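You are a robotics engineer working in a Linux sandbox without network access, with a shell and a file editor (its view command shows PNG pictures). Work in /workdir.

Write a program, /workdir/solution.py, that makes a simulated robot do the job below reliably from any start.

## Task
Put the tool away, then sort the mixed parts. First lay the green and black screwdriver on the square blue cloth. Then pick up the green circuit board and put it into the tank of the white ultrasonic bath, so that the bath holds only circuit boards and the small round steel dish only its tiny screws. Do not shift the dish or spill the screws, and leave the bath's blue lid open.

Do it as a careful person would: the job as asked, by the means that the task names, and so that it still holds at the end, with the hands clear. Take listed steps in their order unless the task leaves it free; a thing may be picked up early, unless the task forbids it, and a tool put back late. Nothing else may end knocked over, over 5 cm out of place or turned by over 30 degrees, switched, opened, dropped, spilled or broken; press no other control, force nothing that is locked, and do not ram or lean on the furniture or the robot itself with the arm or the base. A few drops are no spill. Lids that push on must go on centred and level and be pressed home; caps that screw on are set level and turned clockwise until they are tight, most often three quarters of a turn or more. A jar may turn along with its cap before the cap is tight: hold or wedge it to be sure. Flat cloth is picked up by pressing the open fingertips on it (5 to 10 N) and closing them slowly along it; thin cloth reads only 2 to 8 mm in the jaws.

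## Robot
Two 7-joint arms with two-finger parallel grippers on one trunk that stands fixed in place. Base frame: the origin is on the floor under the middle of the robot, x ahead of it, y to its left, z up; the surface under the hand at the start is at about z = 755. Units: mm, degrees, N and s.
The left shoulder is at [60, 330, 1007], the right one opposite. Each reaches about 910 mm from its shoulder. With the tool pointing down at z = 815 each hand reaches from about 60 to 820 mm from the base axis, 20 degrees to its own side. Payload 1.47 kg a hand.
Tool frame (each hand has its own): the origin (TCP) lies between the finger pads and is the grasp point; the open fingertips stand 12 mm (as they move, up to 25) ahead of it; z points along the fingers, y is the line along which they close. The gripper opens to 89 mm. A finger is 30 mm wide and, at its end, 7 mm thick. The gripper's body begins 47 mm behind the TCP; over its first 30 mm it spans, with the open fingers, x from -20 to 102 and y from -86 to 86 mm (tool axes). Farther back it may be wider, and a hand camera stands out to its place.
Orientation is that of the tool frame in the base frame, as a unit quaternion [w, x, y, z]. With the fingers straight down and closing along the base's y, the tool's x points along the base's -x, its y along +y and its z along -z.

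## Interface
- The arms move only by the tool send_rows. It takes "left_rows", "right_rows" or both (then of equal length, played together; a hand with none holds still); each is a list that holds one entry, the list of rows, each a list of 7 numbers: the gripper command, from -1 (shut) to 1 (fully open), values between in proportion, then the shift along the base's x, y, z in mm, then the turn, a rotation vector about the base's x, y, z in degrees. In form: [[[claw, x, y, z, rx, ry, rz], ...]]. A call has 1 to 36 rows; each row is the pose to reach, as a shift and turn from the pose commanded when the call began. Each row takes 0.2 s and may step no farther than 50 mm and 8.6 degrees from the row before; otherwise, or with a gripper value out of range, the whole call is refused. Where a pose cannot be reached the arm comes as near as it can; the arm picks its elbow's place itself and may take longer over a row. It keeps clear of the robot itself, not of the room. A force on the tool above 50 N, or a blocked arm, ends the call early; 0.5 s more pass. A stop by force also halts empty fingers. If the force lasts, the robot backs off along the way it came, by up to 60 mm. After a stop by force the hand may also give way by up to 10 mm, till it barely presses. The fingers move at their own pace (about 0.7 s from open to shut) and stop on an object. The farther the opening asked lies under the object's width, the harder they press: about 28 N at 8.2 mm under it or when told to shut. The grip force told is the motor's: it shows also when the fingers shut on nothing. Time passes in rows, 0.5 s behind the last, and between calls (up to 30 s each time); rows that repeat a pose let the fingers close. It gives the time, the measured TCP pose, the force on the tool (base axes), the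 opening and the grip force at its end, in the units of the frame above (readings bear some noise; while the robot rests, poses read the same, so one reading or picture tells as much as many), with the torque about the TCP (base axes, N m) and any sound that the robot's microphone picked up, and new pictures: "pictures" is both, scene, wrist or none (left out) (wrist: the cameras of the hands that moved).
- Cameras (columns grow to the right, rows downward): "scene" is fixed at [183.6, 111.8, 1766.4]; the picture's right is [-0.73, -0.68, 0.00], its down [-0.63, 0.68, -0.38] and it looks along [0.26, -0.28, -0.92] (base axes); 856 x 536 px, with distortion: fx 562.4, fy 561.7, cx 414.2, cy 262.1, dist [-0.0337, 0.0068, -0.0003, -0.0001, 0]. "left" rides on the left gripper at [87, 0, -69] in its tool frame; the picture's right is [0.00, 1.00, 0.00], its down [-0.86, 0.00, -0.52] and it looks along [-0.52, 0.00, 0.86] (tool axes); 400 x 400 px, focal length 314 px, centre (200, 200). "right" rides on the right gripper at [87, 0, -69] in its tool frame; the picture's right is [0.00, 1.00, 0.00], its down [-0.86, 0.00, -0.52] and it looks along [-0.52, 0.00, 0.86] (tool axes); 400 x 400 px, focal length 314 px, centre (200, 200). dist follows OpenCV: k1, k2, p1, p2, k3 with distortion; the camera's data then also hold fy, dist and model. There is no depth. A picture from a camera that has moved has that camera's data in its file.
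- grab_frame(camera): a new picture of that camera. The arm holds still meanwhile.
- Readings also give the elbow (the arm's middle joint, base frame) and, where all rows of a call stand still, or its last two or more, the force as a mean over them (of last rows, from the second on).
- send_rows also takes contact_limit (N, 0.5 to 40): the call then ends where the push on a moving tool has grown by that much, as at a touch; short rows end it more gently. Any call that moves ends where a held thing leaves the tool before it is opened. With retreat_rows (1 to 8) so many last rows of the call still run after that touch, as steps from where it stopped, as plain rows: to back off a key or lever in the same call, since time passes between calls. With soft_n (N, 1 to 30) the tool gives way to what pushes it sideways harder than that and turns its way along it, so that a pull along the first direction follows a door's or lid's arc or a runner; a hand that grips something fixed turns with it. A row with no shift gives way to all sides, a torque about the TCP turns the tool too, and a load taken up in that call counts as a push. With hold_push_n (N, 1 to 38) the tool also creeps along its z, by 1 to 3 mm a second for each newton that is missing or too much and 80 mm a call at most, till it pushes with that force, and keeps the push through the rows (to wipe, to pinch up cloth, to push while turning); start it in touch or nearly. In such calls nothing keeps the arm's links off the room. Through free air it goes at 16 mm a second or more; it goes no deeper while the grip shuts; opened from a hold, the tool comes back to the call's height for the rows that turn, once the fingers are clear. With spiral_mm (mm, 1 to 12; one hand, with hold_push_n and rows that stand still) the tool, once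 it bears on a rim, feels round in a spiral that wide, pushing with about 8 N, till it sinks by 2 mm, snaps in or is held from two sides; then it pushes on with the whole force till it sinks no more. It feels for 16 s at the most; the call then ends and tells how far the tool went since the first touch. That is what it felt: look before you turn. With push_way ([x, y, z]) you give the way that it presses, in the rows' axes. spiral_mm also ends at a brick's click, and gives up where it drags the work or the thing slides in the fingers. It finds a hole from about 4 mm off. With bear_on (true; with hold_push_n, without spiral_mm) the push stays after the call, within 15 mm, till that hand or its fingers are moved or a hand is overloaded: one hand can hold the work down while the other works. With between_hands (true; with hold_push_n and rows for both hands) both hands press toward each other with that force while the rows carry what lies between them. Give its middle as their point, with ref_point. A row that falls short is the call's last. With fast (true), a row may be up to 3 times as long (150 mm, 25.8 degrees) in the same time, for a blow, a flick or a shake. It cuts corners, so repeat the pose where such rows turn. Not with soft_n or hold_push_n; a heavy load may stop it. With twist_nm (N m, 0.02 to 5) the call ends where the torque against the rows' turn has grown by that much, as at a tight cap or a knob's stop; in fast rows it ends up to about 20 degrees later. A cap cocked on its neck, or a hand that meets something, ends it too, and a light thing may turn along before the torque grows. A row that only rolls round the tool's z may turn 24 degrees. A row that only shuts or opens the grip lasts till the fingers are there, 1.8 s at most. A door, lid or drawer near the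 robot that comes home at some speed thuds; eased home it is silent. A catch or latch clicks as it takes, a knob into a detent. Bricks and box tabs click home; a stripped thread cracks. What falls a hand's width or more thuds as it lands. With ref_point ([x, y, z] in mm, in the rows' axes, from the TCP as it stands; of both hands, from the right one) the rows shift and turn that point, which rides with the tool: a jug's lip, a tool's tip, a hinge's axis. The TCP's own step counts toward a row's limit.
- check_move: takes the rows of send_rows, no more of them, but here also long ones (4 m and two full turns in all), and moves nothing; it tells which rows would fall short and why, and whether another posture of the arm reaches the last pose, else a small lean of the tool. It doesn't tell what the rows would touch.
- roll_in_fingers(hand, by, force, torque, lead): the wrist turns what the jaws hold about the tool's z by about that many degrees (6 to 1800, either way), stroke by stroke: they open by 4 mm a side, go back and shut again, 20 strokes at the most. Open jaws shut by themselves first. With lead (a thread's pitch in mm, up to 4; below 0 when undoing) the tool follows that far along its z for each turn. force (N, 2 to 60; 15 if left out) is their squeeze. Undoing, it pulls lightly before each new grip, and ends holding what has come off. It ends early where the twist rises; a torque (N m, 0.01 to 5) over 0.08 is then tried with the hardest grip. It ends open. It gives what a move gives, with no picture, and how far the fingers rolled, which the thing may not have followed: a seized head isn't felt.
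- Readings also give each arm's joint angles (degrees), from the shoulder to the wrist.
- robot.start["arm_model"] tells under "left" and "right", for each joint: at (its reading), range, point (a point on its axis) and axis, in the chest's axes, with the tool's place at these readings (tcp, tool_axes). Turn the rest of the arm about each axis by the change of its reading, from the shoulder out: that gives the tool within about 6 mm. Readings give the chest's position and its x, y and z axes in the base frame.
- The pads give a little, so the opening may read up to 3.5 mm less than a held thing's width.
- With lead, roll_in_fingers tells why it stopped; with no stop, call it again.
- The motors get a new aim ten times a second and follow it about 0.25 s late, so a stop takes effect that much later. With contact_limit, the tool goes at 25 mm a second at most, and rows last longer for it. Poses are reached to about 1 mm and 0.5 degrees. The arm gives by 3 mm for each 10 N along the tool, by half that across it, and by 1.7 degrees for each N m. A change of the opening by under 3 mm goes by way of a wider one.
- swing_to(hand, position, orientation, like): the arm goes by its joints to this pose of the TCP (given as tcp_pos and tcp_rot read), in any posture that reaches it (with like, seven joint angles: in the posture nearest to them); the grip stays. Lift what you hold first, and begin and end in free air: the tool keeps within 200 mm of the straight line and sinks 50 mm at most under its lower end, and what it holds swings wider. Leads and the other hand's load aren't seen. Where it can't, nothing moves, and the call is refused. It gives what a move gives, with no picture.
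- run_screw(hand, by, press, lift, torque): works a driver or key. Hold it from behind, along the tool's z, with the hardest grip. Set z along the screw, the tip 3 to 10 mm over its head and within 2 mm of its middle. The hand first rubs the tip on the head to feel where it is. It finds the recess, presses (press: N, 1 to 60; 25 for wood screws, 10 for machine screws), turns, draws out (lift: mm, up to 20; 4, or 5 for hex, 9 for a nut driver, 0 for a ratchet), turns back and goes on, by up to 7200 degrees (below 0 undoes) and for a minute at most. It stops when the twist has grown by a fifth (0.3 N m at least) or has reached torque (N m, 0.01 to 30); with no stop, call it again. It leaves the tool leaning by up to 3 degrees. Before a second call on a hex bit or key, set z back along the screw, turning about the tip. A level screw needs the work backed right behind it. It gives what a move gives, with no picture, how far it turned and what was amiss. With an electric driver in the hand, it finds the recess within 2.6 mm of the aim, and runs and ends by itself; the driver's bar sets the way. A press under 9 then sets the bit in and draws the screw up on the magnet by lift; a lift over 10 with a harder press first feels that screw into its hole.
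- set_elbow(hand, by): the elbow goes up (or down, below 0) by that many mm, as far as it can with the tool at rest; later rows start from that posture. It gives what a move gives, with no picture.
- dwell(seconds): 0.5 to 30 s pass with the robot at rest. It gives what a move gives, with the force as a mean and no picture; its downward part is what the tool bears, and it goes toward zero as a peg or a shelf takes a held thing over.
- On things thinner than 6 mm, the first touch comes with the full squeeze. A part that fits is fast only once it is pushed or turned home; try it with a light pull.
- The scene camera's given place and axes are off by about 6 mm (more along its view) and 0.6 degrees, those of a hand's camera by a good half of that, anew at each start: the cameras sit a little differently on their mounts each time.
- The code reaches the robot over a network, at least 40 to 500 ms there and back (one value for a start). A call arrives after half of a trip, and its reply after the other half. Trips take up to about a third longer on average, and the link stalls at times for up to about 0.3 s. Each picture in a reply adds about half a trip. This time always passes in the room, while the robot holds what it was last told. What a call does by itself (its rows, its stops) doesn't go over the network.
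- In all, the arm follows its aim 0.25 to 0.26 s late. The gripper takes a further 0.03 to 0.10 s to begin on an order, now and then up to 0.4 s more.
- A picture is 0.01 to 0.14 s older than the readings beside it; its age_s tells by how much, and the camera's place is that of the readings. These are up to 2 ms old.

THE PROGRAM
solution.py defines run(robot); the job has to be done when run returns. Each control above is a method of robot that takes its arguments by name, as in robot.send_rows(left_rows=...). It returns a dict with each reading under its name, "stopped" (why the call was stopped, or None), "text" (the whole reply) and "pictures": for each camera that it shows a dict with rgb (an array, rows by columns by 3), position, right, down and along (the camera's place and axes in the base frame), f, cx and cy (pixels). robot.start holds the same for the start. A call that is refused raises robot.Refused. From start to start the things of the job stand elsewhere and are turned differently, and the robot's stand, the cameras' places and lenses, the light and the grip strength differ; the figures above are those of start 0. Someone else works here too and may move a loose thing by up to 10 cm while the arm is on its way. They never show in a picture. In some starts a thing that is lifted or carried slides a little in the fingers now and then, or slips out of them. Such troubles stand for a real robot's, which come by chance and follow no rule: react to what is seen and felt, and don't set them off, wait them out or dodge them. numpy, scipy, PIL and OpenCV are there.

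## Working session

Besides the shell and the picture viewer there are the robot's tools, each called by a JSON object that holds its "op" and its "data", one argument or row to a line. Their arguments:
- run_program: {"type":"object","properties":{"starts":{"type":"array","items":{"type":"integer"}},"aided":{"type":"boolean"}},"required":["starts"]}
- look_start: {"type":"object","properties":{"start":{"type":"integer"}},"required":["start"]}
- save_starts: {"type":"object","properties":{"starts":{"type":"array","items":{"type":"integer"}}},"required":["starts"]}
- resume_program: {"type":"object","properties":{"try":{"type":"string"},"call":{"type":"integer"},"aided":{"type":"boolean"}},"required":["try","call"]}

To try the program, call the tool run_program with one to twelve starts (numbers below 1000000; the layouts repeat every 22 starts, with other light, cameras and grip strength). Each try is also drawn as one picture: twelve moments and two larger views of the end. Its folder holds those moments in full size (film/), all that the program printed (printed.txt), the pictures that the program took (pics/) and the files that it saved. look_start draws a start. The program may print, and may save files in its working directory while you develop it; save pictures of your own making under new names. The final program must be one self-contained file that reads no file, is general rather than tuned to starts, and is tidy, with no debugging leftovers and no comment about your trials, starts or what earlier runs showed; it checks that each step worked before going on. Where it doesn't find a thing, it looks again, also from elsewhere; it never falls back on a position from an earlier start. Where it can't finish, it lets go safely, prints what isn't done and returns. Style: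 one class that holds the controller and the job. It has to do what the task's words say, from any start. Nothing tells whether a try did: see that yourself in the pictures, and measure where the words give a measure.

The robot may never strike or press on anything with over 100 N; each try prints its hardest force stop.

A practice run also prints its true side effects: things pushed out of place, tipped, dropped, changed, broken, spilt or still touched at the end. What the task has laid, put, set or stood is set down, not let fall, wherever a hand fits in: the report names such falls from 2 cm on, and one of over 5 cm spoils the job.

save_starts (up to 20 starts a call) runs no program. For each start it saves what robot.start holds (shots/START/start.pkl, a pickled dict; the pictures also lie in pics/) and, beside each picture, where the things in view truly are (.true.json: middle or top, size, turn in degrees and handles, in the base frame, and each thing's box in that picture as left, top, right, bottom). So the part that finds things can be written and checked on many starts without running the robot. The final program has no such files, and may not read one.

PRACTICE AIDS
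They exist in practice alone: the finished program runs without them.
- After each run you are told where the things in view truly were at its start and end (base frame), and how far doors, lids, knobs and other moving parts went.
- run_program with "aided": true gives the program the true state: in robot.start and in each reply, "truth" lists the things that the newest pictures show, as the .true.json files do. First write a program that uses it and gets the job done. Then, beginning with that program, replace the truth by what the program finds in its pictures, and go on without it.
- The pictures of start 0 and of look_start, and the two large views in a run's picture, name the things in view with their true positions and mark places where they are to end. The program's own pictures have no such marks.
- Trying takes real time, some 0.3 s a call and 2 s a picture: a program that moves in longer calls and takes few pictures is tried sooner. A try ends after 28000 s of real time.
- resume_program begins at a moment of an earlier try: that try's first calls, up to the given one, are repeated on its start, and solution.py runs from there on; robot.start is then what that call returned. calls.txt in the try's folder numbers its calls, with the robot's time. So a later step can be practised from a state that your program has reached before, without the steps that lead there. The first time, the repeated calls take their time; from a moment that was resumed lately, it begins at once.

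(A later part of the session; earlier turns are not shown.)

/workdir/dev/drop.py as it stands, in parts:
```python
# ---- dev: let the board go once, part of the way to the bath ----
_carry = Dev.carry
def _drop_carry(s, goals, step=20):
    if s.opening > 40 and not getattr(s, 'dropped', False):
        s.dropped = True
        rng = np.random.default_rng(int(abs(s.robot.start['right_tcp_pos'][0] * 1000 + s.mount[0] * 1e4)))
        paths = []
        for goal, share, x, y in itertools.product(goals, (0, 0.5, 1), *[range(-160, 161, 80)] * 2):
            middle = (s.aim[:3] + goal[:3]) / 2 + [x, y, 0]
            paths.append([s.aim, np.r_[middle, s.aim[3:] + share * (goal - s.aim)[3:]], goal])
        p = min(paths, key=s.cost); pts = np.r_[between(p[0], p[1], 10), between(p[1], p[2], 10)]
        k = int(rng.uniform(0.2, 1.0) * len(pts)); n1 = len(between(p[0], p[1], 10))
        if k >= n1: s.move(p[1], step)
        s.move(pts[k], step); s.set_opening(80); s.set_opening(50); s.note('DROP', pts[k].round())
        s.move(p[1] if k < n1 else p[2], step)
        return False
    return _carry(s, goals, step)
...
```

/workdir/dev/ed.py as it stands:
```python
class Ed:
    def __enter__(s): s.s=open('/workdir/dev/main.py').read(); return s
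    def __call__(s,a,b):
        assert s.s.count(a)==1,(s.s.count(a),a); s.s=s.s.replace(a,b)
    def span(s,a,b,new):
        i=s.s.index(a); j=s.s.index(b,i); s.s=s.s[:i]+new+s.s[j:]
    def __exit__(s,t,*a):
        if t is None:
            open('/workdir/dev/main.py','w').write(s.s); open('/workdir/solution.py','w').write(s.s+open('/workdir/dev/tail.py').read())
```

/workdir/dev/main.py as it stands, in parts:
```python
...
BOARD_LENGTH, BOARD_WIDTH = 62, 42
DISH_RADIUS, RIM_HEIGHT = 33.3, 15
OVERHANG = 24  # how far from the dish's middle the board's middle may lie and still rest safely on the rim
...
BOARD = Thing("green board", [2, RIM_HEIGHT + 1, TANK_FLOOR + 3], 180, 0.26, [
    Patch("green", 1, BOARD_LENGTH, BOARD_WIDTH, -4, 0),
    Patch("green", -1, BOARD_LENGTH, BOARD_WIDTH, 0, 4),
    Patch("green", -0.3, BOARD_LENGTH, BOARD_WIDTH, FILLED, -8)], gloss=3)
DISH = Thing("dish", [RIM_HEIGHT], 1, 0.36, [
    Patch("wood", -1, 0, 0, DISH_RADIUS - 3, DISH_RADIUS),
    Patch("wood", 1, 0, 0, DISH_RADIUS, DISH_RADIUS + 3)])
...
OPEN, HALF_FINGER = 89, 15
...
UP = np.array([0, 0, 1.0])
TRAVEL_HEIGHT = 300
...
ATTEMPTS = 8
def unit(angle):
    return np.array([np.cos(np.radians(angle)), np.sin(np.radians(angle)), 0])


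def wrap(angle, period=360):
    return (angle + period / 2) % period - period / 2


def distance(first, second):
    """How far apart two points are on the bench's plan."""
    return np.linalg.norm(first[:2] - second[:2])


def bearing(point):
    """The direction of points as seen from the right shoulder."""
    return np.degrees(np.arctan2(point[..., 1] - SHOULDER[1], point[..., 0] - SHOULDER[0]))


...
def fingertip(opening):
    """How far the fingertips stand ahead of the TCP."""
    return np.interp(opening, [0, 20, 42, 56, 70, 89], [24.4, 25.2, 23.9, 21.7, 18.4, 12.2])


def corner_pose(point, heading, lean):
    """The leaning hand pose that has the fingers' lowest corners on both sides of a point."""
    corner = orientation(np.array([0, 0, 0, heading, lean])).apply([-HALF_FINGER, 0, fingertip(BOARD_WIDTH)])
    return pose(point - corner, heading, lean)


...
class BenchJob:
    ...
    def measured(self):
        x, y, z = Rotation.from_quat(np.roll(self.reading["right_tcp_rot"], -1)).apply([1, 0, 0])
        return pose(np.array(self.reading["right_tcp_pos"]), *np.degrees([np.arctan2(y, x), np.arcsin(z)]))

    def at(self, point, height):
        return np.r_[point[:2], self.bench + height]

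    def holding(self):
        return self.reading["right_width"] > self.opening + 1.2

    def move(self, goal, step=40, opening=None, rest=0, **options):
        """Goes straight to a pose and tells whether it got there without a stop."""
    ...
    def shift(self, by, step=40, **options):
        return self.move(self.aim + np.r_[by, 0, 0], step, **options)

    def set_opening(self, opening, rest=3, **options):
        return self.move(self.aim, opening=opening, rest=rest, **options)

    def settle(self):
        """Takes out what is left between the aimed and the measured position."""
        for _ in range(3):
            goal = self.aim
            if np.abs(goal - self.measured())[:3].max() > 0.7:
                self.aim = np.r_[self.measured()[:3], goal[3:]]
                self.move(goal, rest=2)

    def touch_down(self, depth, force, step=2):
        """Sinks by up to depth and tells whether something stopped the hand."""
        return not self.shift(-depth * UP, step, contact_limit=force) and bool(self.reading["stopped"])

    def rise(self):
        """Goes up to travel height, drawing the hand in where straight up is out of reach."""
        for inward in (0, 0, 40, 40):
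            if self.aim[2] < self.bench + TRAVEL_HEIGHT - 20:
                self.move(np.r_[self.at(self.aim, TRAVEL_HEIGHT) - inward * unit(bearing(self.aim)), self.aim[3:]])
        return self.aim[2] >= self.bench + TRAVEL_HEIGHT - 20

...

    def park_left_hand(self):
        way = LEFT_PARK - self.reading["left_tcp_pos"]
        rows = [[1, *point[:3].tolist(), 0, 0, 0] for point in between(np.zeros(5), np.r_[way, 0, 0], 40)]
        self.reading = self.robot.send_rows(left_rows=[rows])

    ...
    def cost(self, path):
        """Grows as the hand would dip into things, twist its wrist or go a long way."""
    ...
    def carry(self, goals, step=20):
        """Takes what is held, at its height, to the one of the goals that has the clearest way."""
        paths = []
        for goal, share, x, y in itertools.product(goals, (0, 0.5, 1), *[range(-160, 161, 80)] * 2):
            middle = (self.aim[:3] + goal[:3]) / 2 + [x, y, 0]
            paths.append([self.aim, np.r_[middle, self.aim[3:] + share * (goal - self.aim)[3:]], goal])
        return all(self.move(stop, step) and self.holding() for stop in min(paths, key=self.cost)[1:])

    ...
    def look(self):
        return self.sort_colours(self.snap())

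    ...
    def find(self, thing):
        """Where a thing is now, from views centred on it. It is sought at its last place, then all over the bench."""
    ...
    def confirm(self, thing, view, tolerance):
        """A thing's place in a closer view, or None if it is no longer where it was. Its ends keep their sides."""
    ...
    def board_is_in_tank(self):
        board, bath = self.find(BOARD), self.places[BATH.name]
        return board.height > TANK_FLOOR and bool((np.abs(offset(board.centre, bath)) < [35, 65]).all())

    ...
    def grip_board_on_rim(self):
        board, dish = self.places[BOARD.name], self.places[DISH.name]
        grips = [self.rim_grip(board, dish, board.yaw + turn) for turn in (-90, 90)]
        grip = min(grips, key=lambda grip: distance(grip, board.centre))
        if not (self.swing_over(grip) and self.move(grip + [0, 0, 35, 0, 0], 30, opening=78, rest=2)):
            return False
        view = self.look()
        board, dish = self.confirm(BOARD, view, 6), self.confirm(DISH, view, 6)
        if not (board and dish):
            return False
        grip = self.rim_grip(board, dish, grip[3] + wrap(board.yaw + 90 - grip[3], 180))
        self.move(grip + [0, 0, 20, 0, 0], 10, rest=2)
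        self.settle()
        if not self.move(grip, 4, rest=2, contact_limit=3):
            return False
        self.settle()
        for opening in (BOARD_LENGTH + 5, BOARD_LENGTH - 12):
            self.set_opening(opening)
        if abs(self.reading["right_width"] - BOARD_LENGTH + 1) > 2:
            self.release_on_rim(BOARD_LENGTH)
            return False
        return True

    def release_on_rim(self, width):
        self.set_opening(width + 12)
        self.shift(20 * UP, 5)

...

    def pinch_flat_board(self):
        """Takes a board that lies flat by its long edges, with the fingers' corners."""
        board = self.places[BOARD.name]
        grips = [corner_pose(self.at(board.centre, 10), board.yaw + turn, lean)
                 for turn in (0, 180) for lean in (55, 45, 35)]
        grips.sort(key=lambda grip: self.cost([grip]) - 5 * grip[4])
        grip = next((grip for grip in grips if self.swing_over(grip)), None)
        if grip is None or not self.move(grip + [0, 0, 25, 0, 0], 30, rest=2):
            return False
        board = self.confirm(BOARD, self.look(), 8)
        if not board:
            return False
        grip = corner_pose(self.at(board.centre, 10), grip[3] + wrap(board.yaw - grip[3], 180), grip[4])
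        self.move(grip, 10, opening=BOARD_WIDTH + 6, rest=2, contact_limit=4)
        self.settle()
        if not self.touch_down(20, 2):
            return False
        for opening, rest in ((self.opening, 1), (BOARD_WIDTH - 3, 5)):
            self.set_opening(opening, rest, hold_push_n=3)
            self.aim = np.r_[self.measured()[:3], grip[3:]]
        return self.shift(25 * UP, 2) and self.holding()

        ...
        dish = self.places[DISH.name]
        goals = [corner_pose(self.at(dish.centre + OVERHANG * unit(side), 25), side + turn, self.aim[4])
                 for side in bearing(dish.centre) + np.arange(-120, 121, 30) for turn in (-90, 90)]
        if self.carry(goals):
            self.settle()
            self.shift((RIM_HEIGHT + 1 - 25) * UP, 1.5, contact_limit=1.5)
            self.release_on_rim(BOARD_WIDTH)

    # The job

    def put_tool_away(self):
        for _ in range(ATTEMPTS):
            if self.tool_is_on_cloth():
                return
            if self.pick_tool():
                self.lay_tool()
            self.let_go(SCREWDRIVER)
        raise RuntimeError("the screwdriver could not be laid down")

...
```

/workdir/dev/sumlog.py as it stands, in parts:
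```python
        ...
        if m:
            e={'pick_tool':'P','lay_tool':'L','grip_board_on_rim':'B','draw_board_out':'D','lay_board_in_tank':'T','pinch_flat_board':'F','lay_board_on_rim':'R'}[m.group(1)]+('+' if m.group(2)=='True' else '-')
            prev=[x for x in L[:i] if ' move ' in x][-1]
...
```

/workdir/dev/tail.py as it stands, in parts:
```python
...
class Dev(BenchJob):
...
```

{"op": "run_program", "data": {
  "starts": [44,47,50,53],
  "aided": true
}}

```text
start 44: the program ran to its end; ended at 456 s after 339 calls; force stops 0; side effects: none; picture: runs/023_start44/film.png
truly, at the start (base frame, mm): green precision screwdriver middle [310.0, -201.0, 761.0], turned 60.0 degrees; blue cleaning cloth middle [572.0, -157.0, 756.0]; green circuit board middle [432.0, 35.0, 772.0], turned 141.0 degrees; ultrasonic bath middle [750.0, -90.0, 810.0], turned -90.0 degrees; blue bottle cap middle [595.0, -285.0, 938.0], turned -90.0 degrees; distilled water bottle middle [595.0, -285.0, 849.0], turned -90.0 degrees; yellow mask brush middle [513.0, -319.0, 758.0], turned -92.0 degrees; steel screw dish middle [430.0, 30.0, 763.0], turned 90.0 degrees; solder mask tin middle [560.0, -380.0, 764.0], turned -90.0 degrees; uv start button middle [750.0, -390.0, 895.0], slid to -0.0 (shut 0.0, open 2.0); bath start button middle [682.0, -145.0, 809.0], slid to -0.0 (shut 0.0, open 2.0); test button middle [550.0, 140.0, 775.0], slid to -0.0 (shut 0.0, open 2.0)
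truly, at the end (base frame, mm): green precision screwdriver middle [550.0, -155.0, 762.0], turned 135.0 degrees; blue cleaning cloth middle [558.0, -142.0, 756.0]; green circuit board middle [495.0, -113.0, 762.0], turned 92.0 degrees; ultrasonic bath middle [750.0, -90.0, 810.0], turned -90.0 degrees; distilled water bottle middle [595.0, -285.0, 849.0], turned -90.0 degrees; bath start button middle [682.0, -145.0, 809.0], slid to -0.0 (shut 0.0, open 2.0); steel screw dish middle [430.0, 30.0, 763.0], turned 90.0 degrees; blue circuit board middle [750.0, -55.0, 810.0], turned 90.0 degrees; bath lid middle [835.0, -90.0, 934.0], turned to 105.0 degrees (shut 0.0, open 105.0); yellow mask brush middle [513.0, -319.0, 758.0], turned -92.0 degrees; heat switch middle [672.0, 74.0, 790.0], turned to -12.0 degrees (shut -12.0, open 12.0); battery tester middle [570.0, 100.0, 782.0], turned -90.0 degrees; test button middle [550.0, 140.0, 775.0], slid to -0.0 (shut 0.0, open 2.0); uv curing lamp middle [750.0, -320.0, 825.0], turned -90.0 degrees; press lid middle [589.0, 415.0, 790.0], turned to -4.0 degrees (shut 0.0, open 110.0); bonding press middle [583.0, 415.0, 777.0], turned -90.0 degrees
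truly, parts that move: uv start button slides from 0 (shut) to 2 (open) mm: -0 at the start, -0 to -0 on the way, -0 at the end; bath start button slides from 0 (shut) to 2 (open) mm: -0 at the start, -0 to -0 on the way, -0 at the end; test button slides from 0 (shut) to 2 (open) mm: -0 at the start, -0 to -0 on the way, -0 at the end; press lid turns from 0 (shut) to 110 (open) degrees: -4 at the start, -4 to -4 on the way, -4 at the end; bath lid turns from 0 (shut) to 105 (open) degrees: 105 at the start, 105 to 105 on the way, 105 at the end; heat switch turns from -12 (shut) to 12 (open) degrees: -12 at the start, -12 to -12 on the way, -12 at the end; top bench pedestal drawer slides from 0 (shut) to 455 (open) mm: 0 at the start, 0 to 0 on the way, 0 at the end
Not done: the green board in the bath (the board could not be laid in the tank).

start 47: the program ran to its end; ended at 449 s after 278 calls; force stops 0; side effects: none; picture: runs/023_start47/film.png
truly, at the start (base frame, mm): green precision screwdriver middle [408.0, -345.0, 761.0], turned 98.0 degrees; blue cleaning cloth middle [622.0, -157.0, 756.0]; green circuit board middle [482.0, 35.0, 772.0], turned 141.0 degrees; ultrasonic bath middle [800.0, -90.0, 810.0], turned -90.0 degrees; blue bottle cap middle [645.0, -285.0, 938.0], turned -90.0 degrees; steel screw dish middle [480.0, 30.0, 763.0], turned 90.0 degrees; distilled water bottle middle [645.0, -285.0, 849.0], turned -90.0 degrees; yellow mask brush middle [563.0, -319.0, 758.0], turned -92.0 degrees; test button middle [600.0, 140.0, 775.0], slid to -0.0 (shut 0.0, open 2.0); battery tester middle [620.0, 100.0, 782.0], turned -90.0 degrees; solder mask tin middle [610.0, -380.0, 764.0], turned -90.0 degrees
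truly, at the end (base frame, mm): green precision screwdriver middle [619.0, -155.0, 762.0], turned 135.0 degrees; blue cleaning cloth middle [623.0, -156.0, 756.0]; green circuit board middle [801.0, -90.0, 813.0], turned 91.0 degrees; ultrasonic bath middle [800.0, -90.0, 810.0], turned -90.0 degrees; blue bottle cap middle [645.0, -285.0, 938.0], turned -90.0 degrees; bath lid middle [885.0, -90.0, 934.0], turned to 105.0 degrees (shut 0.0, open 105.0); bath start button middle [732.0, -145.0, 809.0], slid to -0.0 (shut 0.0, open 2.0); distilled water bottle middle [645.0, -285.0, 849.0], turned -90.0 degrees; uv start button middle [800.0, -390.0, 895.0], slid to -0.0 (shut 0.0, open 2.0); uv curing lamp middle [800.0, -320.0, 825.0], turned -90.0 degrees; blue circuit board middle [800.0, -55.0, 810.0], turned 90.0 degrees; yellow mask brush middle [563.0, -319.0, 758.0], turned -92.0 degrees; solder mask tin middle [610.0, -380.0, 764.0], turned -90.0 degrees; heat switch middle [722.0, 74.0, 790.0], turned to -12.0 degrees (shut -12.0, open 12.0); ultrasonic bath plug middle [1054.0, -90.0, 870.0], turned -90.0 degrees; battery tester middle [620.0, 100.0, 782.0], turned -90.0 degrees
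truly, parts that move: test button slides from 0 (shut) to 2 (open) mm: -0 at the start, -0 to -0 on the way, -0 at the end; press lid turns from 0 (shut) to 110 (open) degrees: -4 at the start, -4 to -4 on the way, -4 at the end; bath start button slides from 0 (shut) to 2 (open) mm: -0 at the start, -0 to -0 on the way, -0 at the end; uv start button slides from 0 (shut) to 2 (open) mm: -0 at the start, -0 to -0 on the way, -0 at the end; bath lid turns from 0 (shut) to 105 (open) degrees: 105 at the start, 105 to 105 on the way, 105 at the end; heat switch turns from -12 (shut) to 12 (open) degrees: -12 at the start, -12 to -12 on the way, -12 at the end; top bench pedestal drawer slides from 0 (shut) to 455 (open) mm: 0 at the start, 0 to 0 on the way, 0 at the end
Done: the screwdriver lies on the cloth and the green board in the bath.

start 50: the program ran to its end; ended at 475 s after 364 calls; force stops 0; side effects: none; picture: runs/023_start50/film.png
truly, at the start (base frame, mm): green precision screwdriver middle [400.0, -200.0, 761.0], turned -116.0 degrees; blue cleaning cloth middle [622.0, -57.0, 756.0]; green circuit board middle [482.0, 135.0, 772.0], turned 141.0 degrees; ultrasonic bath middle [800.0, 10.0, 810.0], turned -90.0 degrees; blue bottle cap middle [645.0, -185.0, 938.0], turned -90.0 degrees; distilled water bottle middle [645.0, -185.0, 849.0], turned -90.0 degrees; yellow mask brush middle [563.0, -219.0, 758.0], turned -92.0 degrees; steel screw dish middle [480.0, 130.0, 763.0], turned 90.0 degrees; solder mask tin middle [610.0, -280.0, 764.0], turned -90.0 degrees
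truly, at the end (base frame, mm): green precision screwdriver middle [621.0, -56.0, 762.0], turned -46.0 degrees; blue cleaning cloth middle [621.0, -57.0, 756.0]; green circuit board middle [806.0, 10.0, 813.0], turned 90.0 degrees; ultrasonic bath middle [800.0, 10.0, 810.0], turned -90.0 degrees; bath lid middle [885.0, 10.0, 934.0], turned to 105.0 degrees (shut 0.0, open 105.0); bath start button middle [732.0, -45.0, 809.0], slid to -0.0 (shut 0.0, open 2.0); distilled water bottle middle [645.0, -185.0, 849.0], turned -90.0 degrees; uv curing lamp middle [800.0, -220.0, 825.0], turned -90.0 degrees; blue circuit board middle [800.0, 45.0, 810.0], turned 90.0 degrees; yellow mask brush middle [563.0, -219.0, 758.0], turned -92.0 degrees; heat switch middle [722.0, 174.0, 790.0], turned to -12.0 degrees (shut -12.0, open 12.0); ultrasonic bath plug middle [1054.0, 10.0, 870.0], turned -90.0 degrees; ultrasonic bath cord middle [978.0, 14.0, 774.0]; uv curing lamp cord middle [979.0, -216.0, 774.0]; battery tester middle [620.0, 200.0, 782.0], turned -90.0 degrees; screen warming plate middle [800.0, 240.0, 798.0], turned -90.0 degrees
truly, parts that move: press lid turns from 0 (shut) to 110 (open) degrees: -4 at the start, -4 to -4 on the way, -4 at the end; uv start button slides from 0 (shut) to 2 (open) mm: -0 at the start, -0 to -0 on the way, -0 at the end; bath start button slides from 0 (shut) to 2 (open) mm: -0 at the start, -0 to -0 on the way, -0 at the end; bath lid turns from 0 (shut) to 105 (open) degrees: 105 at the start, 105 to 105 on the way, 105 at the end; heat switch turns from -12 (shut) to 12 (open) degrees: -12 at the start, -12 to -12 on the way, -12 at the end; test button slides from 0 (shut) to 2 (open) mm: -0 at the start, -0 to -0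 on the way, -0 at the end; top bench pedestal drawer slides from 0 (shut) to 455 (open) mm: 0 at the start, 0 to 0 on the way, 0 at the end
Done: the screwdriver lies on the cloth and the green board in the bath.

start 53: the program ran to its end; ended at 431 s after 324 calls; force stops 0; side effects: green circuit board was let fall 3 cm into its place; picture: runs/023_start53/film.png
truly, at the start (base frame, mm): green precision screwdriver middle [405.0, -158.0, 761.0], turned -91.0 degrees; blue cleaning cloth middle [572.0, -57.0, 756.0]; green circuit board middle [432.0, 135.0, 772.0], turned 141.0 degrees; ultrasonic bath middle [750.0, 10.0, 810.0], turned -90.0 degrees; blue bottle cap middle [595.0, -185.0, 938.0], turned -90.0 degrees; steel screw dish middle [430.0, 130.0, 763.0], turned 90.0 degrees; test button middle [550.0, 240.0, 775.0], slid to -0.0 (shut 0.0, open 2.0); distilled water bottle middle [595.0, -185.0, 849.0], turned -90.0 degrees; battery tester middle [570.0, 200.0, 782.0], turned -90.0 degrees; yellow mask brush middle [513.0, -219.0, 758.0], turned -92.0 degrees; heat switch middle [672.0, 174.0, 790.0], turned to -12.0 degrees (shut -12.0, open 12.0); solder mask tin middle [560.0, -280.0, 764.0], turned -90.0 degrees
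truly, at the end (base frame, mm): green precision screwdriver middle [570.0, -57.0, 762.0], turned -46.0 degrees; blue cleaning cloth middle [572.0, -57.0, 756.0]; green circuit board middle [485.0, 96.0, 765.0], turned 118.0 degrees; ultrasonic bath middle [750.0, 10.0, 810.0], turned -90.0 degrees; steel screw dish middle [430.0, 130.0, 763.0], turned 90.0 degrees; battery tester middle [570.0, 200.0, 782.0], turned -90.0 degrees; test button middle [550.0, 240.0, 775.0], slid to -0.0 (shut 0.0, open 2.0); blue bottle cap middle [595.0, -185.0, 938.0], turned -90.0 degrees; heat switch middle [672.0, 174.0, 790.0], turned to -12.0 degrees (shut -12.0, open 12.0); bath start button middle [682.0, -45.0, 809.0], slid to -0.0 (shut 0.0, open 2.0); bath lid middle [835.0, 10.0, 934.0], turned to 105.0 degrees (shut 0.0, open 105.0); distilled water bottle middle [595.0, -185.0, 849.0], turned -90.0 degrees; wireless charging pad middle [580.0, 350.0, 770.0], turned -90.0 degrees; screen warming plate middle [750.0, 240.0, 798.0], turned -90.0 degrees; press lid middle [589.0, 515.0, 790.0], turned to -4.0 degrees (shut 0.0, open 110.0); bonding press middle [583.0, 515.0, 777.0], turned -90.0 degrees
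truly, parts that move: test button slides from 0 (shut) to 2 (open) mm: -0 at the start, -0 to -0 on the way, -0 at the end; heat switch turns from -12 (shut) to 12 (open) degrees: -12 at the start, -12 to -12 on the way, -12 at the end; press lid turns from 0 (shut) to 110 (open) degrees: -4 at the start, -4 to -4 on the way, -4 at the end; uv start button slides from 0 (shut) to 2 (open) mm: -0 at the start, -0 to -0 on the way, -0 at the end; bath start button slides from 0 (shut) to 2 (open) mm: -0 at the start, -0 to -0 on the way, -0 at the end; bath lid turns from 0 (shut) to 105 (open) degrees: 105 at the start, 105 to 105 on the way, 105 at the end; top bench pedestal drawer slides from 0 (shut) to 455 (open) mm: 0 at the start, 0 to 0 on the way, 0 at the end
Not done: the green board in the bath (the board could not be laid in the tank).
```

```bash
cd /workdir; python3 dev/sumlog.py 023 | cut -c1-330; for s in 44 53 50 47; do echo "== $s"; awk '/DROP/{f=1} f' runs/023_start$s/log.txt | grep -E 'DROP|> pinch|> lay_board|> grip|> draw|snap' | awk '/snap/{last=$0; next} {if(last) print last; last=""; print}' | sed -E 's/ +/ /g; s/steel s/D/; s/green c/B/' | cut -c1-130 | head -16; done
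```

```text
023_start44 P+ L+ B+ D- B+ T-(559,-130,805,0,0)w49.4 F-(508,-123,809,85,45)w38.2 F-(508,-121,809,85,45)w38.8 F-(505,-123,809,86,45)w38.3 F-(504,-122,808,88,45)w38.4 F-(501,-122,808,89,45)w38.6 F-(499,-119,809,90,45)w39.2 | tank ['0.17'] bath [0.56, 0.54] 
023_start47 P+ L+ B+ D- B+ T-(396,-98,805,0,0)w49.9 F-(441,-41,806,113,55)w38.3 F+ R- B+ T+837 | tank ['0.38'] bath [0.58, 0.5] 
023_start50 P+ L-(612,-47,811,134,0)w0.1 P+ L+ B+ D- B-(497,57,1055,48,31)w88.9 B-(497,57,1055,48,31)w88.9 B-(497,56,1055,47,31)w88.9 B+ T-(612,-30,805,0,0)w49.5 F+ R- B+ T+840 | tank ['0.44'] bath [0.52, 0.53] 
023_start53 P-(406,-144,827,89,0)w89.0 P+ L+ B+ D- B+ T-(506,82,805,25,0)w49.5 B-(494,102,815,29,0)w77.6 B-(494,102,815,28,0)w77.9 B-(494,102,815,28,0)w77.7 B-(494,102,815,28,0)w77.6 B-(494,102,815,28,0)w77.7 B-(494,102,815,28,0)w77.5 | tank ['0.14'] bath [0.51, 0.56] 
== 44
 203.6 DROP [ 523. -115. 805. -0. 0.]
 234.8 snap 48 [('D', [430.0, 30.0, 763.0], 90.0, 0), ('B', [509.0, -118.0, 762.0], 85.0, 14)]
 234.8 > pinch_flat_board
 272.1 snap 55 [('D', [430.0, 30.0, 763.0], 90.0, 0), ('B', [507.0, -118.0, 762.0], 86.0, 15)]
 272.1 > pinch_flat_board
 315.9 snap 62 [('D', [430.0, 30.0, 763.0], 90.0, 0), ('B', [505.0, -117.0, 762.0], 87.0, 14)]
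 315.9 > pinch_flat_board
 354.8 snap 69 [('D', [430.0, 30.0, 763.0], 90.0, 0), ('B', [503.0, -116.0, 762.0], 88.0, 14)]
 354.8 > pinch_flat_board
 396.2 snap 76 [('D', [430.0, 30.0, 763.0], 90.0, 0), ('B', [500.0, -115.0, 762.0], 90.0, 14)]
 396.2 > pinch_flat_board
 436.3 snap 83 [('D', [430.0, 30.0, 763.0], 90.0, 0), ('B', [497.0, -114.0, 762.0], 90.0, 15)]
 436.3 > pinch_flat_board
== 53
 257.3 DROP [490. 104. 804. 33. 0.]
 279.8 snap 56 [('D', [430.0, 130.0, 763.0], 90.0, 0), ('B', [485.0, 96.0, 765.0], 118.0, 15)]
 279.8 > grip_board_on_rim
 307.7 snap 63 [('D', [430.0, 130.0, 763.0], 90.0, 0), ('B', [485.0, 96.0, 765.0], 118.0, 15)]
 307.7 > grip_board_on_rim
 334.3 snap 70 [('D', [430.0, 130.0, 763.0], 90.0, 0), ('B', [485.0, 96.0, 765.0], 118.0, 15)]
 334.3 > grip_board_on_rim
 365.2 snap 77 [('D', [430.0, 130.0, 763.0], 90.0, 0), ('B', [485.0, 96.0, 765.0], 118.0, 15)]
 365.2 > grip_board_on_rim
 393.0 snap 84 [('D', [430.0, 130.0, 763.0], 90.0, 0), ('B', [485.0, 96.0, 765.0], 118.0, 15)]
 393.0 > grip_board_on_rim
 422.5 snap 91 [('D', [430.0, 130.0, 763.0], 90.0, 0), ('B', [485.0, 96.0, 765.0], 118.0, 15)]
 422.5 > grip_board_on_rim
== 50
 340.7 DROP [495. -23. 805. -0. 0.]
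 375.0 snap 85 [('D', [480.0, 130.0, 763.0], 90.0, 0), ('B', [485.0, -23.0, 756.0], 90.0, 0)]
 375.0 > pinch_flat_board
 381.6 snap 86 [('D', [480.0, 130.0, 763.0], 90.0, 0), ('B', [485.0, -23.0, 756.0], 90.0, 0)]
 392.2 > lay_board_on_rim
 425.5 snap 92 [('D', [480.0, 130.0, 763.0], 90.0, 0), ('B', [505.0, 123.0, 772.0], 77.0, 0)]
 425.5 > grip_board_on_rim
 431.9 snap 93 [('D', [480.0, 130.0, 763.0], 90.0, 0), ('B', [505.0, 123.0, 772.0], 77.0, 0)]
 438.9 > lay_board_in_tank
== 47
 241.8 DROP [446. -25. 804. 24. 0.]
 279.9 snap 48 [('D', [480.0, 30.0, 763.0], 90.0, 0), ('B', [436.0, -32.0, 756.0], 113.0, 0)]
 279.9 > pinch_flat_board
 327.9 snap 55 [('D', [480.0, 30.0, 763.0], 90.0, 0), ('B', [437.0, -30.0, 756.0], 113.0, 0)]
 327.9 > pinch_flat_board
 335.6 snap 56 [('D', [480.0, 30.0, 763.0], 90.0, 0), ('B', [437.0, -30.0, 756.0], 113.0, 0)]
 348.8 > lay_board_on_rim
 386.1 snap 62 [('D', [480.0, 30.0, 763.0], 90.0, 0), ('B', [503.0, 22.0, 772.0], 70.0, 0)]
 386.1 > grip_board_on_rim
 393.3 snap 63 [('D', [480.0, 30.0, 763.0], 90.0, 0), ('B', [503.0, 22.0, 772.0], 70.0, 0)]
 406.9 > lay_board_in_tank
```

View /workdir/runs/023_start44/film.png

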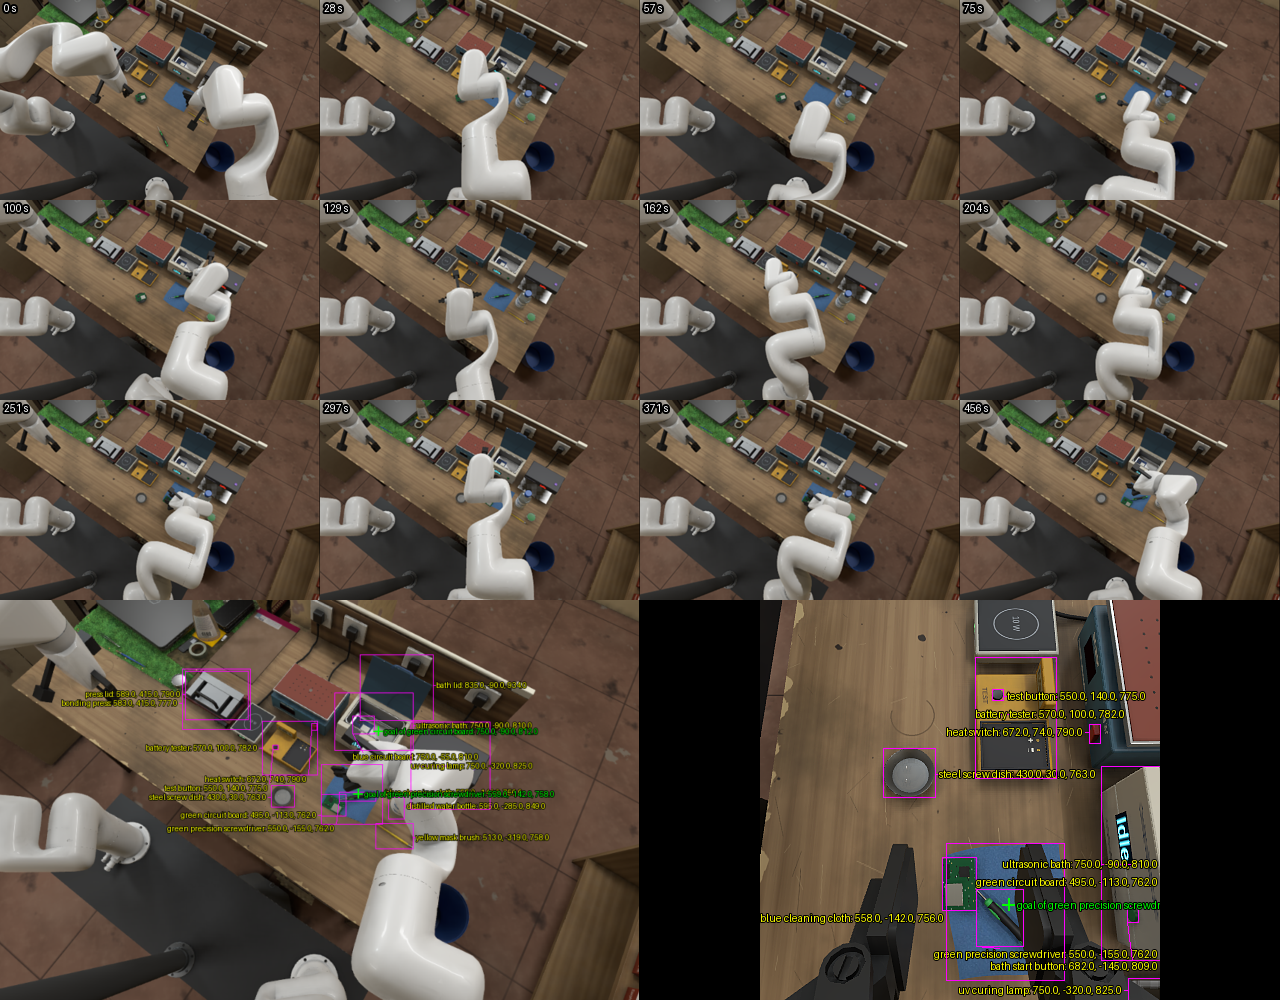

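```bash
cd /workdir; grep -n -i 'refus' runs/023_start50/calls.txt | cut -c1-300 | head -5; grep -c . runs/023_start50/calls.txt; grep -i -l 'refus' runs/01[789]*/calls.txt runs/023*/calls.txt; grep -B3 -A3 '> grip_board_on_rim' runs/023_start50/log.txt | cut -c1-150 | sed -n 1,40p | grep -v snap
```

```text
361
 183.8 move [ 496   57 1055   48   31] ok err [-0.9 -0.4  0.1 -0.1 -0. ] q [ 45  -1  -4 116   6  35 -11] w 88.9 F [0.0, 0.5, 0.0]  
 183.8 match dish 3 [481.  129.5 770.2] -5 15 0.64
 183.8 > grip_board_on_rim
 187.8  move [ 502  156 1055   51    0] ok err [-1.9 -1.3 -1.3 -0.1  0.2] q [ 48  52   1  25   0 103  -3] w 88.9 F [-0.8, 0.1, 0.1]  
 191.4  move [502 156 814  51   0] ok err [-1.1 -1.1 -1.5 -0.1  0.2] q [46 46  3 76 -2 58 -2] w 77.6 F [-0.6, -0.4, 0.7]  
--
 232.2 move [ 497   57 1055   48   31] ok err [ 0.1  0.1 -0.3 -0.2 -0.1] q [ 45  -1  -4 116   6  35 -11] w 88.9 F [0.9, -0.4, 0.8]  
 232.2 match dish 3 [481.  129.5 770.2] -5 15 0.49
 232.2 > grip_board_on_rim
 232.2 < grip_board_on_rim False 
 232.2 > let_go
 232.2 < let_go  
--
 259.2 move [ 497   57 1055   48   31] ok err [ 0.3 -0.1 -0.2  0.1 -0.2] q [ 44  -1  -4 116   6  35 -11] w 88.9 F [-0.3, 0.2, -0.3]  
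 259.2 match dish 3 [481.  129.  770.2] -5 15 0.5
 259.2 > grip_board_on_rim
 259.2 < grip_board_on_rim False 
 259.2 > let_go
 259.2 < let_go  
--
 286.7 move [ 497   56 1055   47   31] ok err [ 0.2 -0.1 -0.  -0.1  0.1] q [ 45  -1  -4 116   6  34 -11] w 88.9 F [1.0, 0.1, 0.8]  
 286.7 match dish 3 [481.  129.  770.2] -5 15 0.5
 286.7 > grip_board_on_rim
 286.7 < grip_board_on_rim False 
 286.7 > let_go
 286.7 < let_go  
--
 314.7 move [ 497   56 1055   47   31] ok err [-0.4 -0.6 -0.3  0.1  0.1] q [ 44  -1  -4 116   6  34 -11] w 88.9 F [0.3, -0.3, -0.2]  
 314.7 match dish 3 [481.  129.  770.2] -5 15 0.51
 314.7 > grip_board_on_rim
 319.1  move [ 502  155 1055   51    0] ok err [-1.3 -0.9 -0.2  0.1  0.3] q [ 48  50  -2  28   1 102  -4] w 88.9 F [-0.5, -0.2, -0.6]  
 322.6  move [502 155 814  51   0] ok err [-1.3 -0.8 -0.2  0.1  0.3] q [48 45 -1 76  1 58 -4] w 77.6 F [-0.2, -0.3, 0.1]  
--
```

```bash
cd /workdir/dev; cat > e2.py <<'EOF'
from ed import Ed
with Ed() as rep:
    rep.span('    def rise(self):', '    def park_left_hand', '''    def above(self, goal, inward):
        """The pose at travel height over another, drawn toward the shoulder for where that is out of reach."""
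        return np.r_[self.at(goal, TRAVEL_HEIGHT) - inward * unit(bearing(goal)), goal[3:]]

    def rise(self):
        for inward in (0, 0, 40, 40):
            if self.aim[2] < self.bench + TRAVEL_HEIGHT - 20:
                self.move(self.above(self.aim, inward))
        return self.aim[2] >= self.bench + TRAVEL_HEIGHT - 20

    def swing_over(self, goal):
        """Brings the empty hand over a pose at travel height, in an elbow-up posture."""
        if not self.rise():
            raise RuntimeError("the hand cannot be raised")
        posture = np.array([bearing(goal), 15, 0, 100, 0, 70, np.clip(bearing(goal) - goal[3], -150, 150)])
        for inward in (0, 40, 80):
            over = self.above(goal, inward)
            try:
                self.reading = self.robot.swing_to(hand="right", position=over[:3].tolist(), like=posture.tolist(),
                                                   orientation=np.roll(orientation(over).as_quat(), 1).tolist())
            except self.robot.Refused:
                continue
            self.aim = self.measured() if self.reading["stopped"] else over
            return self.move(over, opening=OPEN, rest=2)
        return False

''')
    rep('''def corner_pose(point, heading, lean):''', '''def corner_pose(point, heading, lean, opening):''')
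    rep('fingertip(BOARD_WIDTH)])', 'fingertip(opening)])')
    rep('''            self.release_on_rim(BOARD_LENGTH)
            return False''', '''            self.release_on_rim()
            return False''')
    rep('''    def release_on_rim(self, width):
        self.set_opening(width + 12)''', '''    def release_on_rim(self):
        self.set_opening(self.reading["right_width"] + 12)''')
    rep('''        self.release_on_rim(BOARD_LENGTH)
''', '''        self.release_on_rim()
''')
    rep.span('    def pinch_flat_board', '    # The job', '''    def pinch_loose_board(self, by_short_edges):
        """Takes a board that has fallen on the bench with the fingers' corners."""
        board = self.places[BOARD.name]
        width, twist = (BOARD_LENGTH, 90) if by_short_edges else (BOARD_WIDTH, 0)
        grips = [corner_pose(self.at(board.centre, 10), board.yaw + twist + turn, lean, width)
                 for turn in (0, 180) for lean in (55, 45, 35)]
        grips.sort(key=lambda grip: self.cost([grip]) - 5 * grip[4])
        grip = next((grip for grip in grips if self.swing_over(grip)), None)
        if grip is None or not self.move(grip + [0, 0, 25, 0, 0], 30, rest=2, contact_limit=6):
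            return False
        board = self.confirm(BOARD, self.look(), 15)
        if not board:
            return False
        grip = corner_pose(self.at(board.centre, 10), grip[3] + wrap(board.yaw + twist - grip[3], 180), grip[4], width)
        self.move(grip, 10, opening=width + 6, rest=2, contact_limit=4)
        self.settle()
        if not self.touch_down(20, 2):
            return False
        for opening, rest in ((self.opening, 1), (width - 3, 5)):
            self.set_opening(opening, rest, hold_push_n=3)
            self.aim = np.r_[self.measured()[:3], grip[3:]]
        return self.shift(25 * UP, 2) and self.holding()

    def lay_board_on_rim(self):
        """Lays the pinched board on the dish, where it can be gripped well enough for the tank."""
        board, dish = self.places[BOARD.name], self.places[DISH.name]
        twist = self.aim[3] - board.yaw
        goals = [corner_pose(self.at(dish.centre + (OVERHANG - 3) * unit(side), 25), side + twist + turn,
                             self.aim[4], self.opening)
                 for side in bearing(dish.centre) + np.arange(-120, 121, 30) for turn in (-90, 90)]
        if self.carry(goals):
            self.settle()
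            self.shift((RIM_HEIGHT + 1 - 25) * UP, 1.5, contact_limit=1.5)
            self.release_on_rim()

''')
    rep('''        for _ in range(ATTEMPTS):
            if self.board_is_in_tank():
                return
            self.find(DISH)
            if self.places[BOARD.name].height < RIM_HEIGHT:
                if self.pinch_flat_board():
''', '''        for attempt in range(ATTEMPTS):
            if self.board_is_in_tank():
                return
            if distance(self.find(DISH).centre, self.places[BOARD.name].centre) > DISH_RADIUS:
                if self.pinch_loose_board(by_short_edges=attempt % 2 == 1):
''')
EOF
sed -i "s/pinch_flat_board/pinch_loose_board/g" tail.py sumlog.py; sed -i "s/'draw_board_out':'D'/'draw_board_out':'D'/" sumlog.py
python3 e2.py; python3 - <<'EOF'
s=open('/workdir/dev/drop.py').read()
s=s.replace("    if s.opening > 40 and not getattr(s, 'dropped', False):\n        s.dropped = True\n","    if s.opening == 50 and getattr(s, 'dropped', 0) < DROPS:\n        s.dropped = getattr(s, 'dropped', 0) + 1\n")
s=s.replace("s.mount[0] * 1e4)))","s.mount[0] * 1e4)) + s.dropped)").replace("_carry = Dev.carry","_carry = Dev.carry; DROPS = 4; ATTEMPTS = 18")
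open('/workdir/dev/drop.py','w').write(s)
EOF
cat > dl.py <<'EOF'
import sys,glob,re
for f in sorted(glob.glob('runs/%s_*/log.txt'%sys.argv[1])):
    print('==',f[5:-8]); L=open(f).read().split('\n'); B=D=''; on=False; prev=''; out=[]
    for l in L:
        if 'DROP' in l: on=True; print('  ',' '.join(out)); out=['DROP']
        m=re.search(r"'green c', \[(.*?)\], (\S+), (\S+?)\)",l)
        if m: B='(%s|%d,t%s)'%(m.group(1).replace('.0','').replace(' ',''),float(m.group(2)),m.group(3))
        m=re.search(r"'steel s', \[(.*?)\]",l)
        if m: D=m.group(1)
        if ' move ' in l: prev=l
        m=re.search(r'([<>]) (grip_board_on_rim|draw_board_out|lay_board_in_tank|pinch_loose_board|lay_board_on_rim) ?(\w*)',l)
        if m and on:
            k={'grip_board_on_rim':'B','draw_board_out':'D','lay_board_in_tank':'T','pinch_loose_board':'F','lay_board_on_rim':'R'}[m.group(2)]
            if m.group(1)=='>':
                if k in 'BF': out.append(B)
            else:
                e=k+{'True':'+','False':'-'}.get(m.group(3),'')
                if k in 'FR':
                    p=re.search(r'\[ *(.*?)\]',prev).group(1).split(); e+='z%d,h%s,l%s,w%s'%(int(p[2])-755,p[3],p[4],re.search(r' w (\S+)',prev).group(1))
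                out.append(e)
    print('  ',' '.join(out),'dish',D, L[-2] if 'Error' in L[-2] else '')
EOF
cat main.py tail.py drop.py > ../solution.py; python3 -m py_compile ../solution.py
```

```text
(no output)
```

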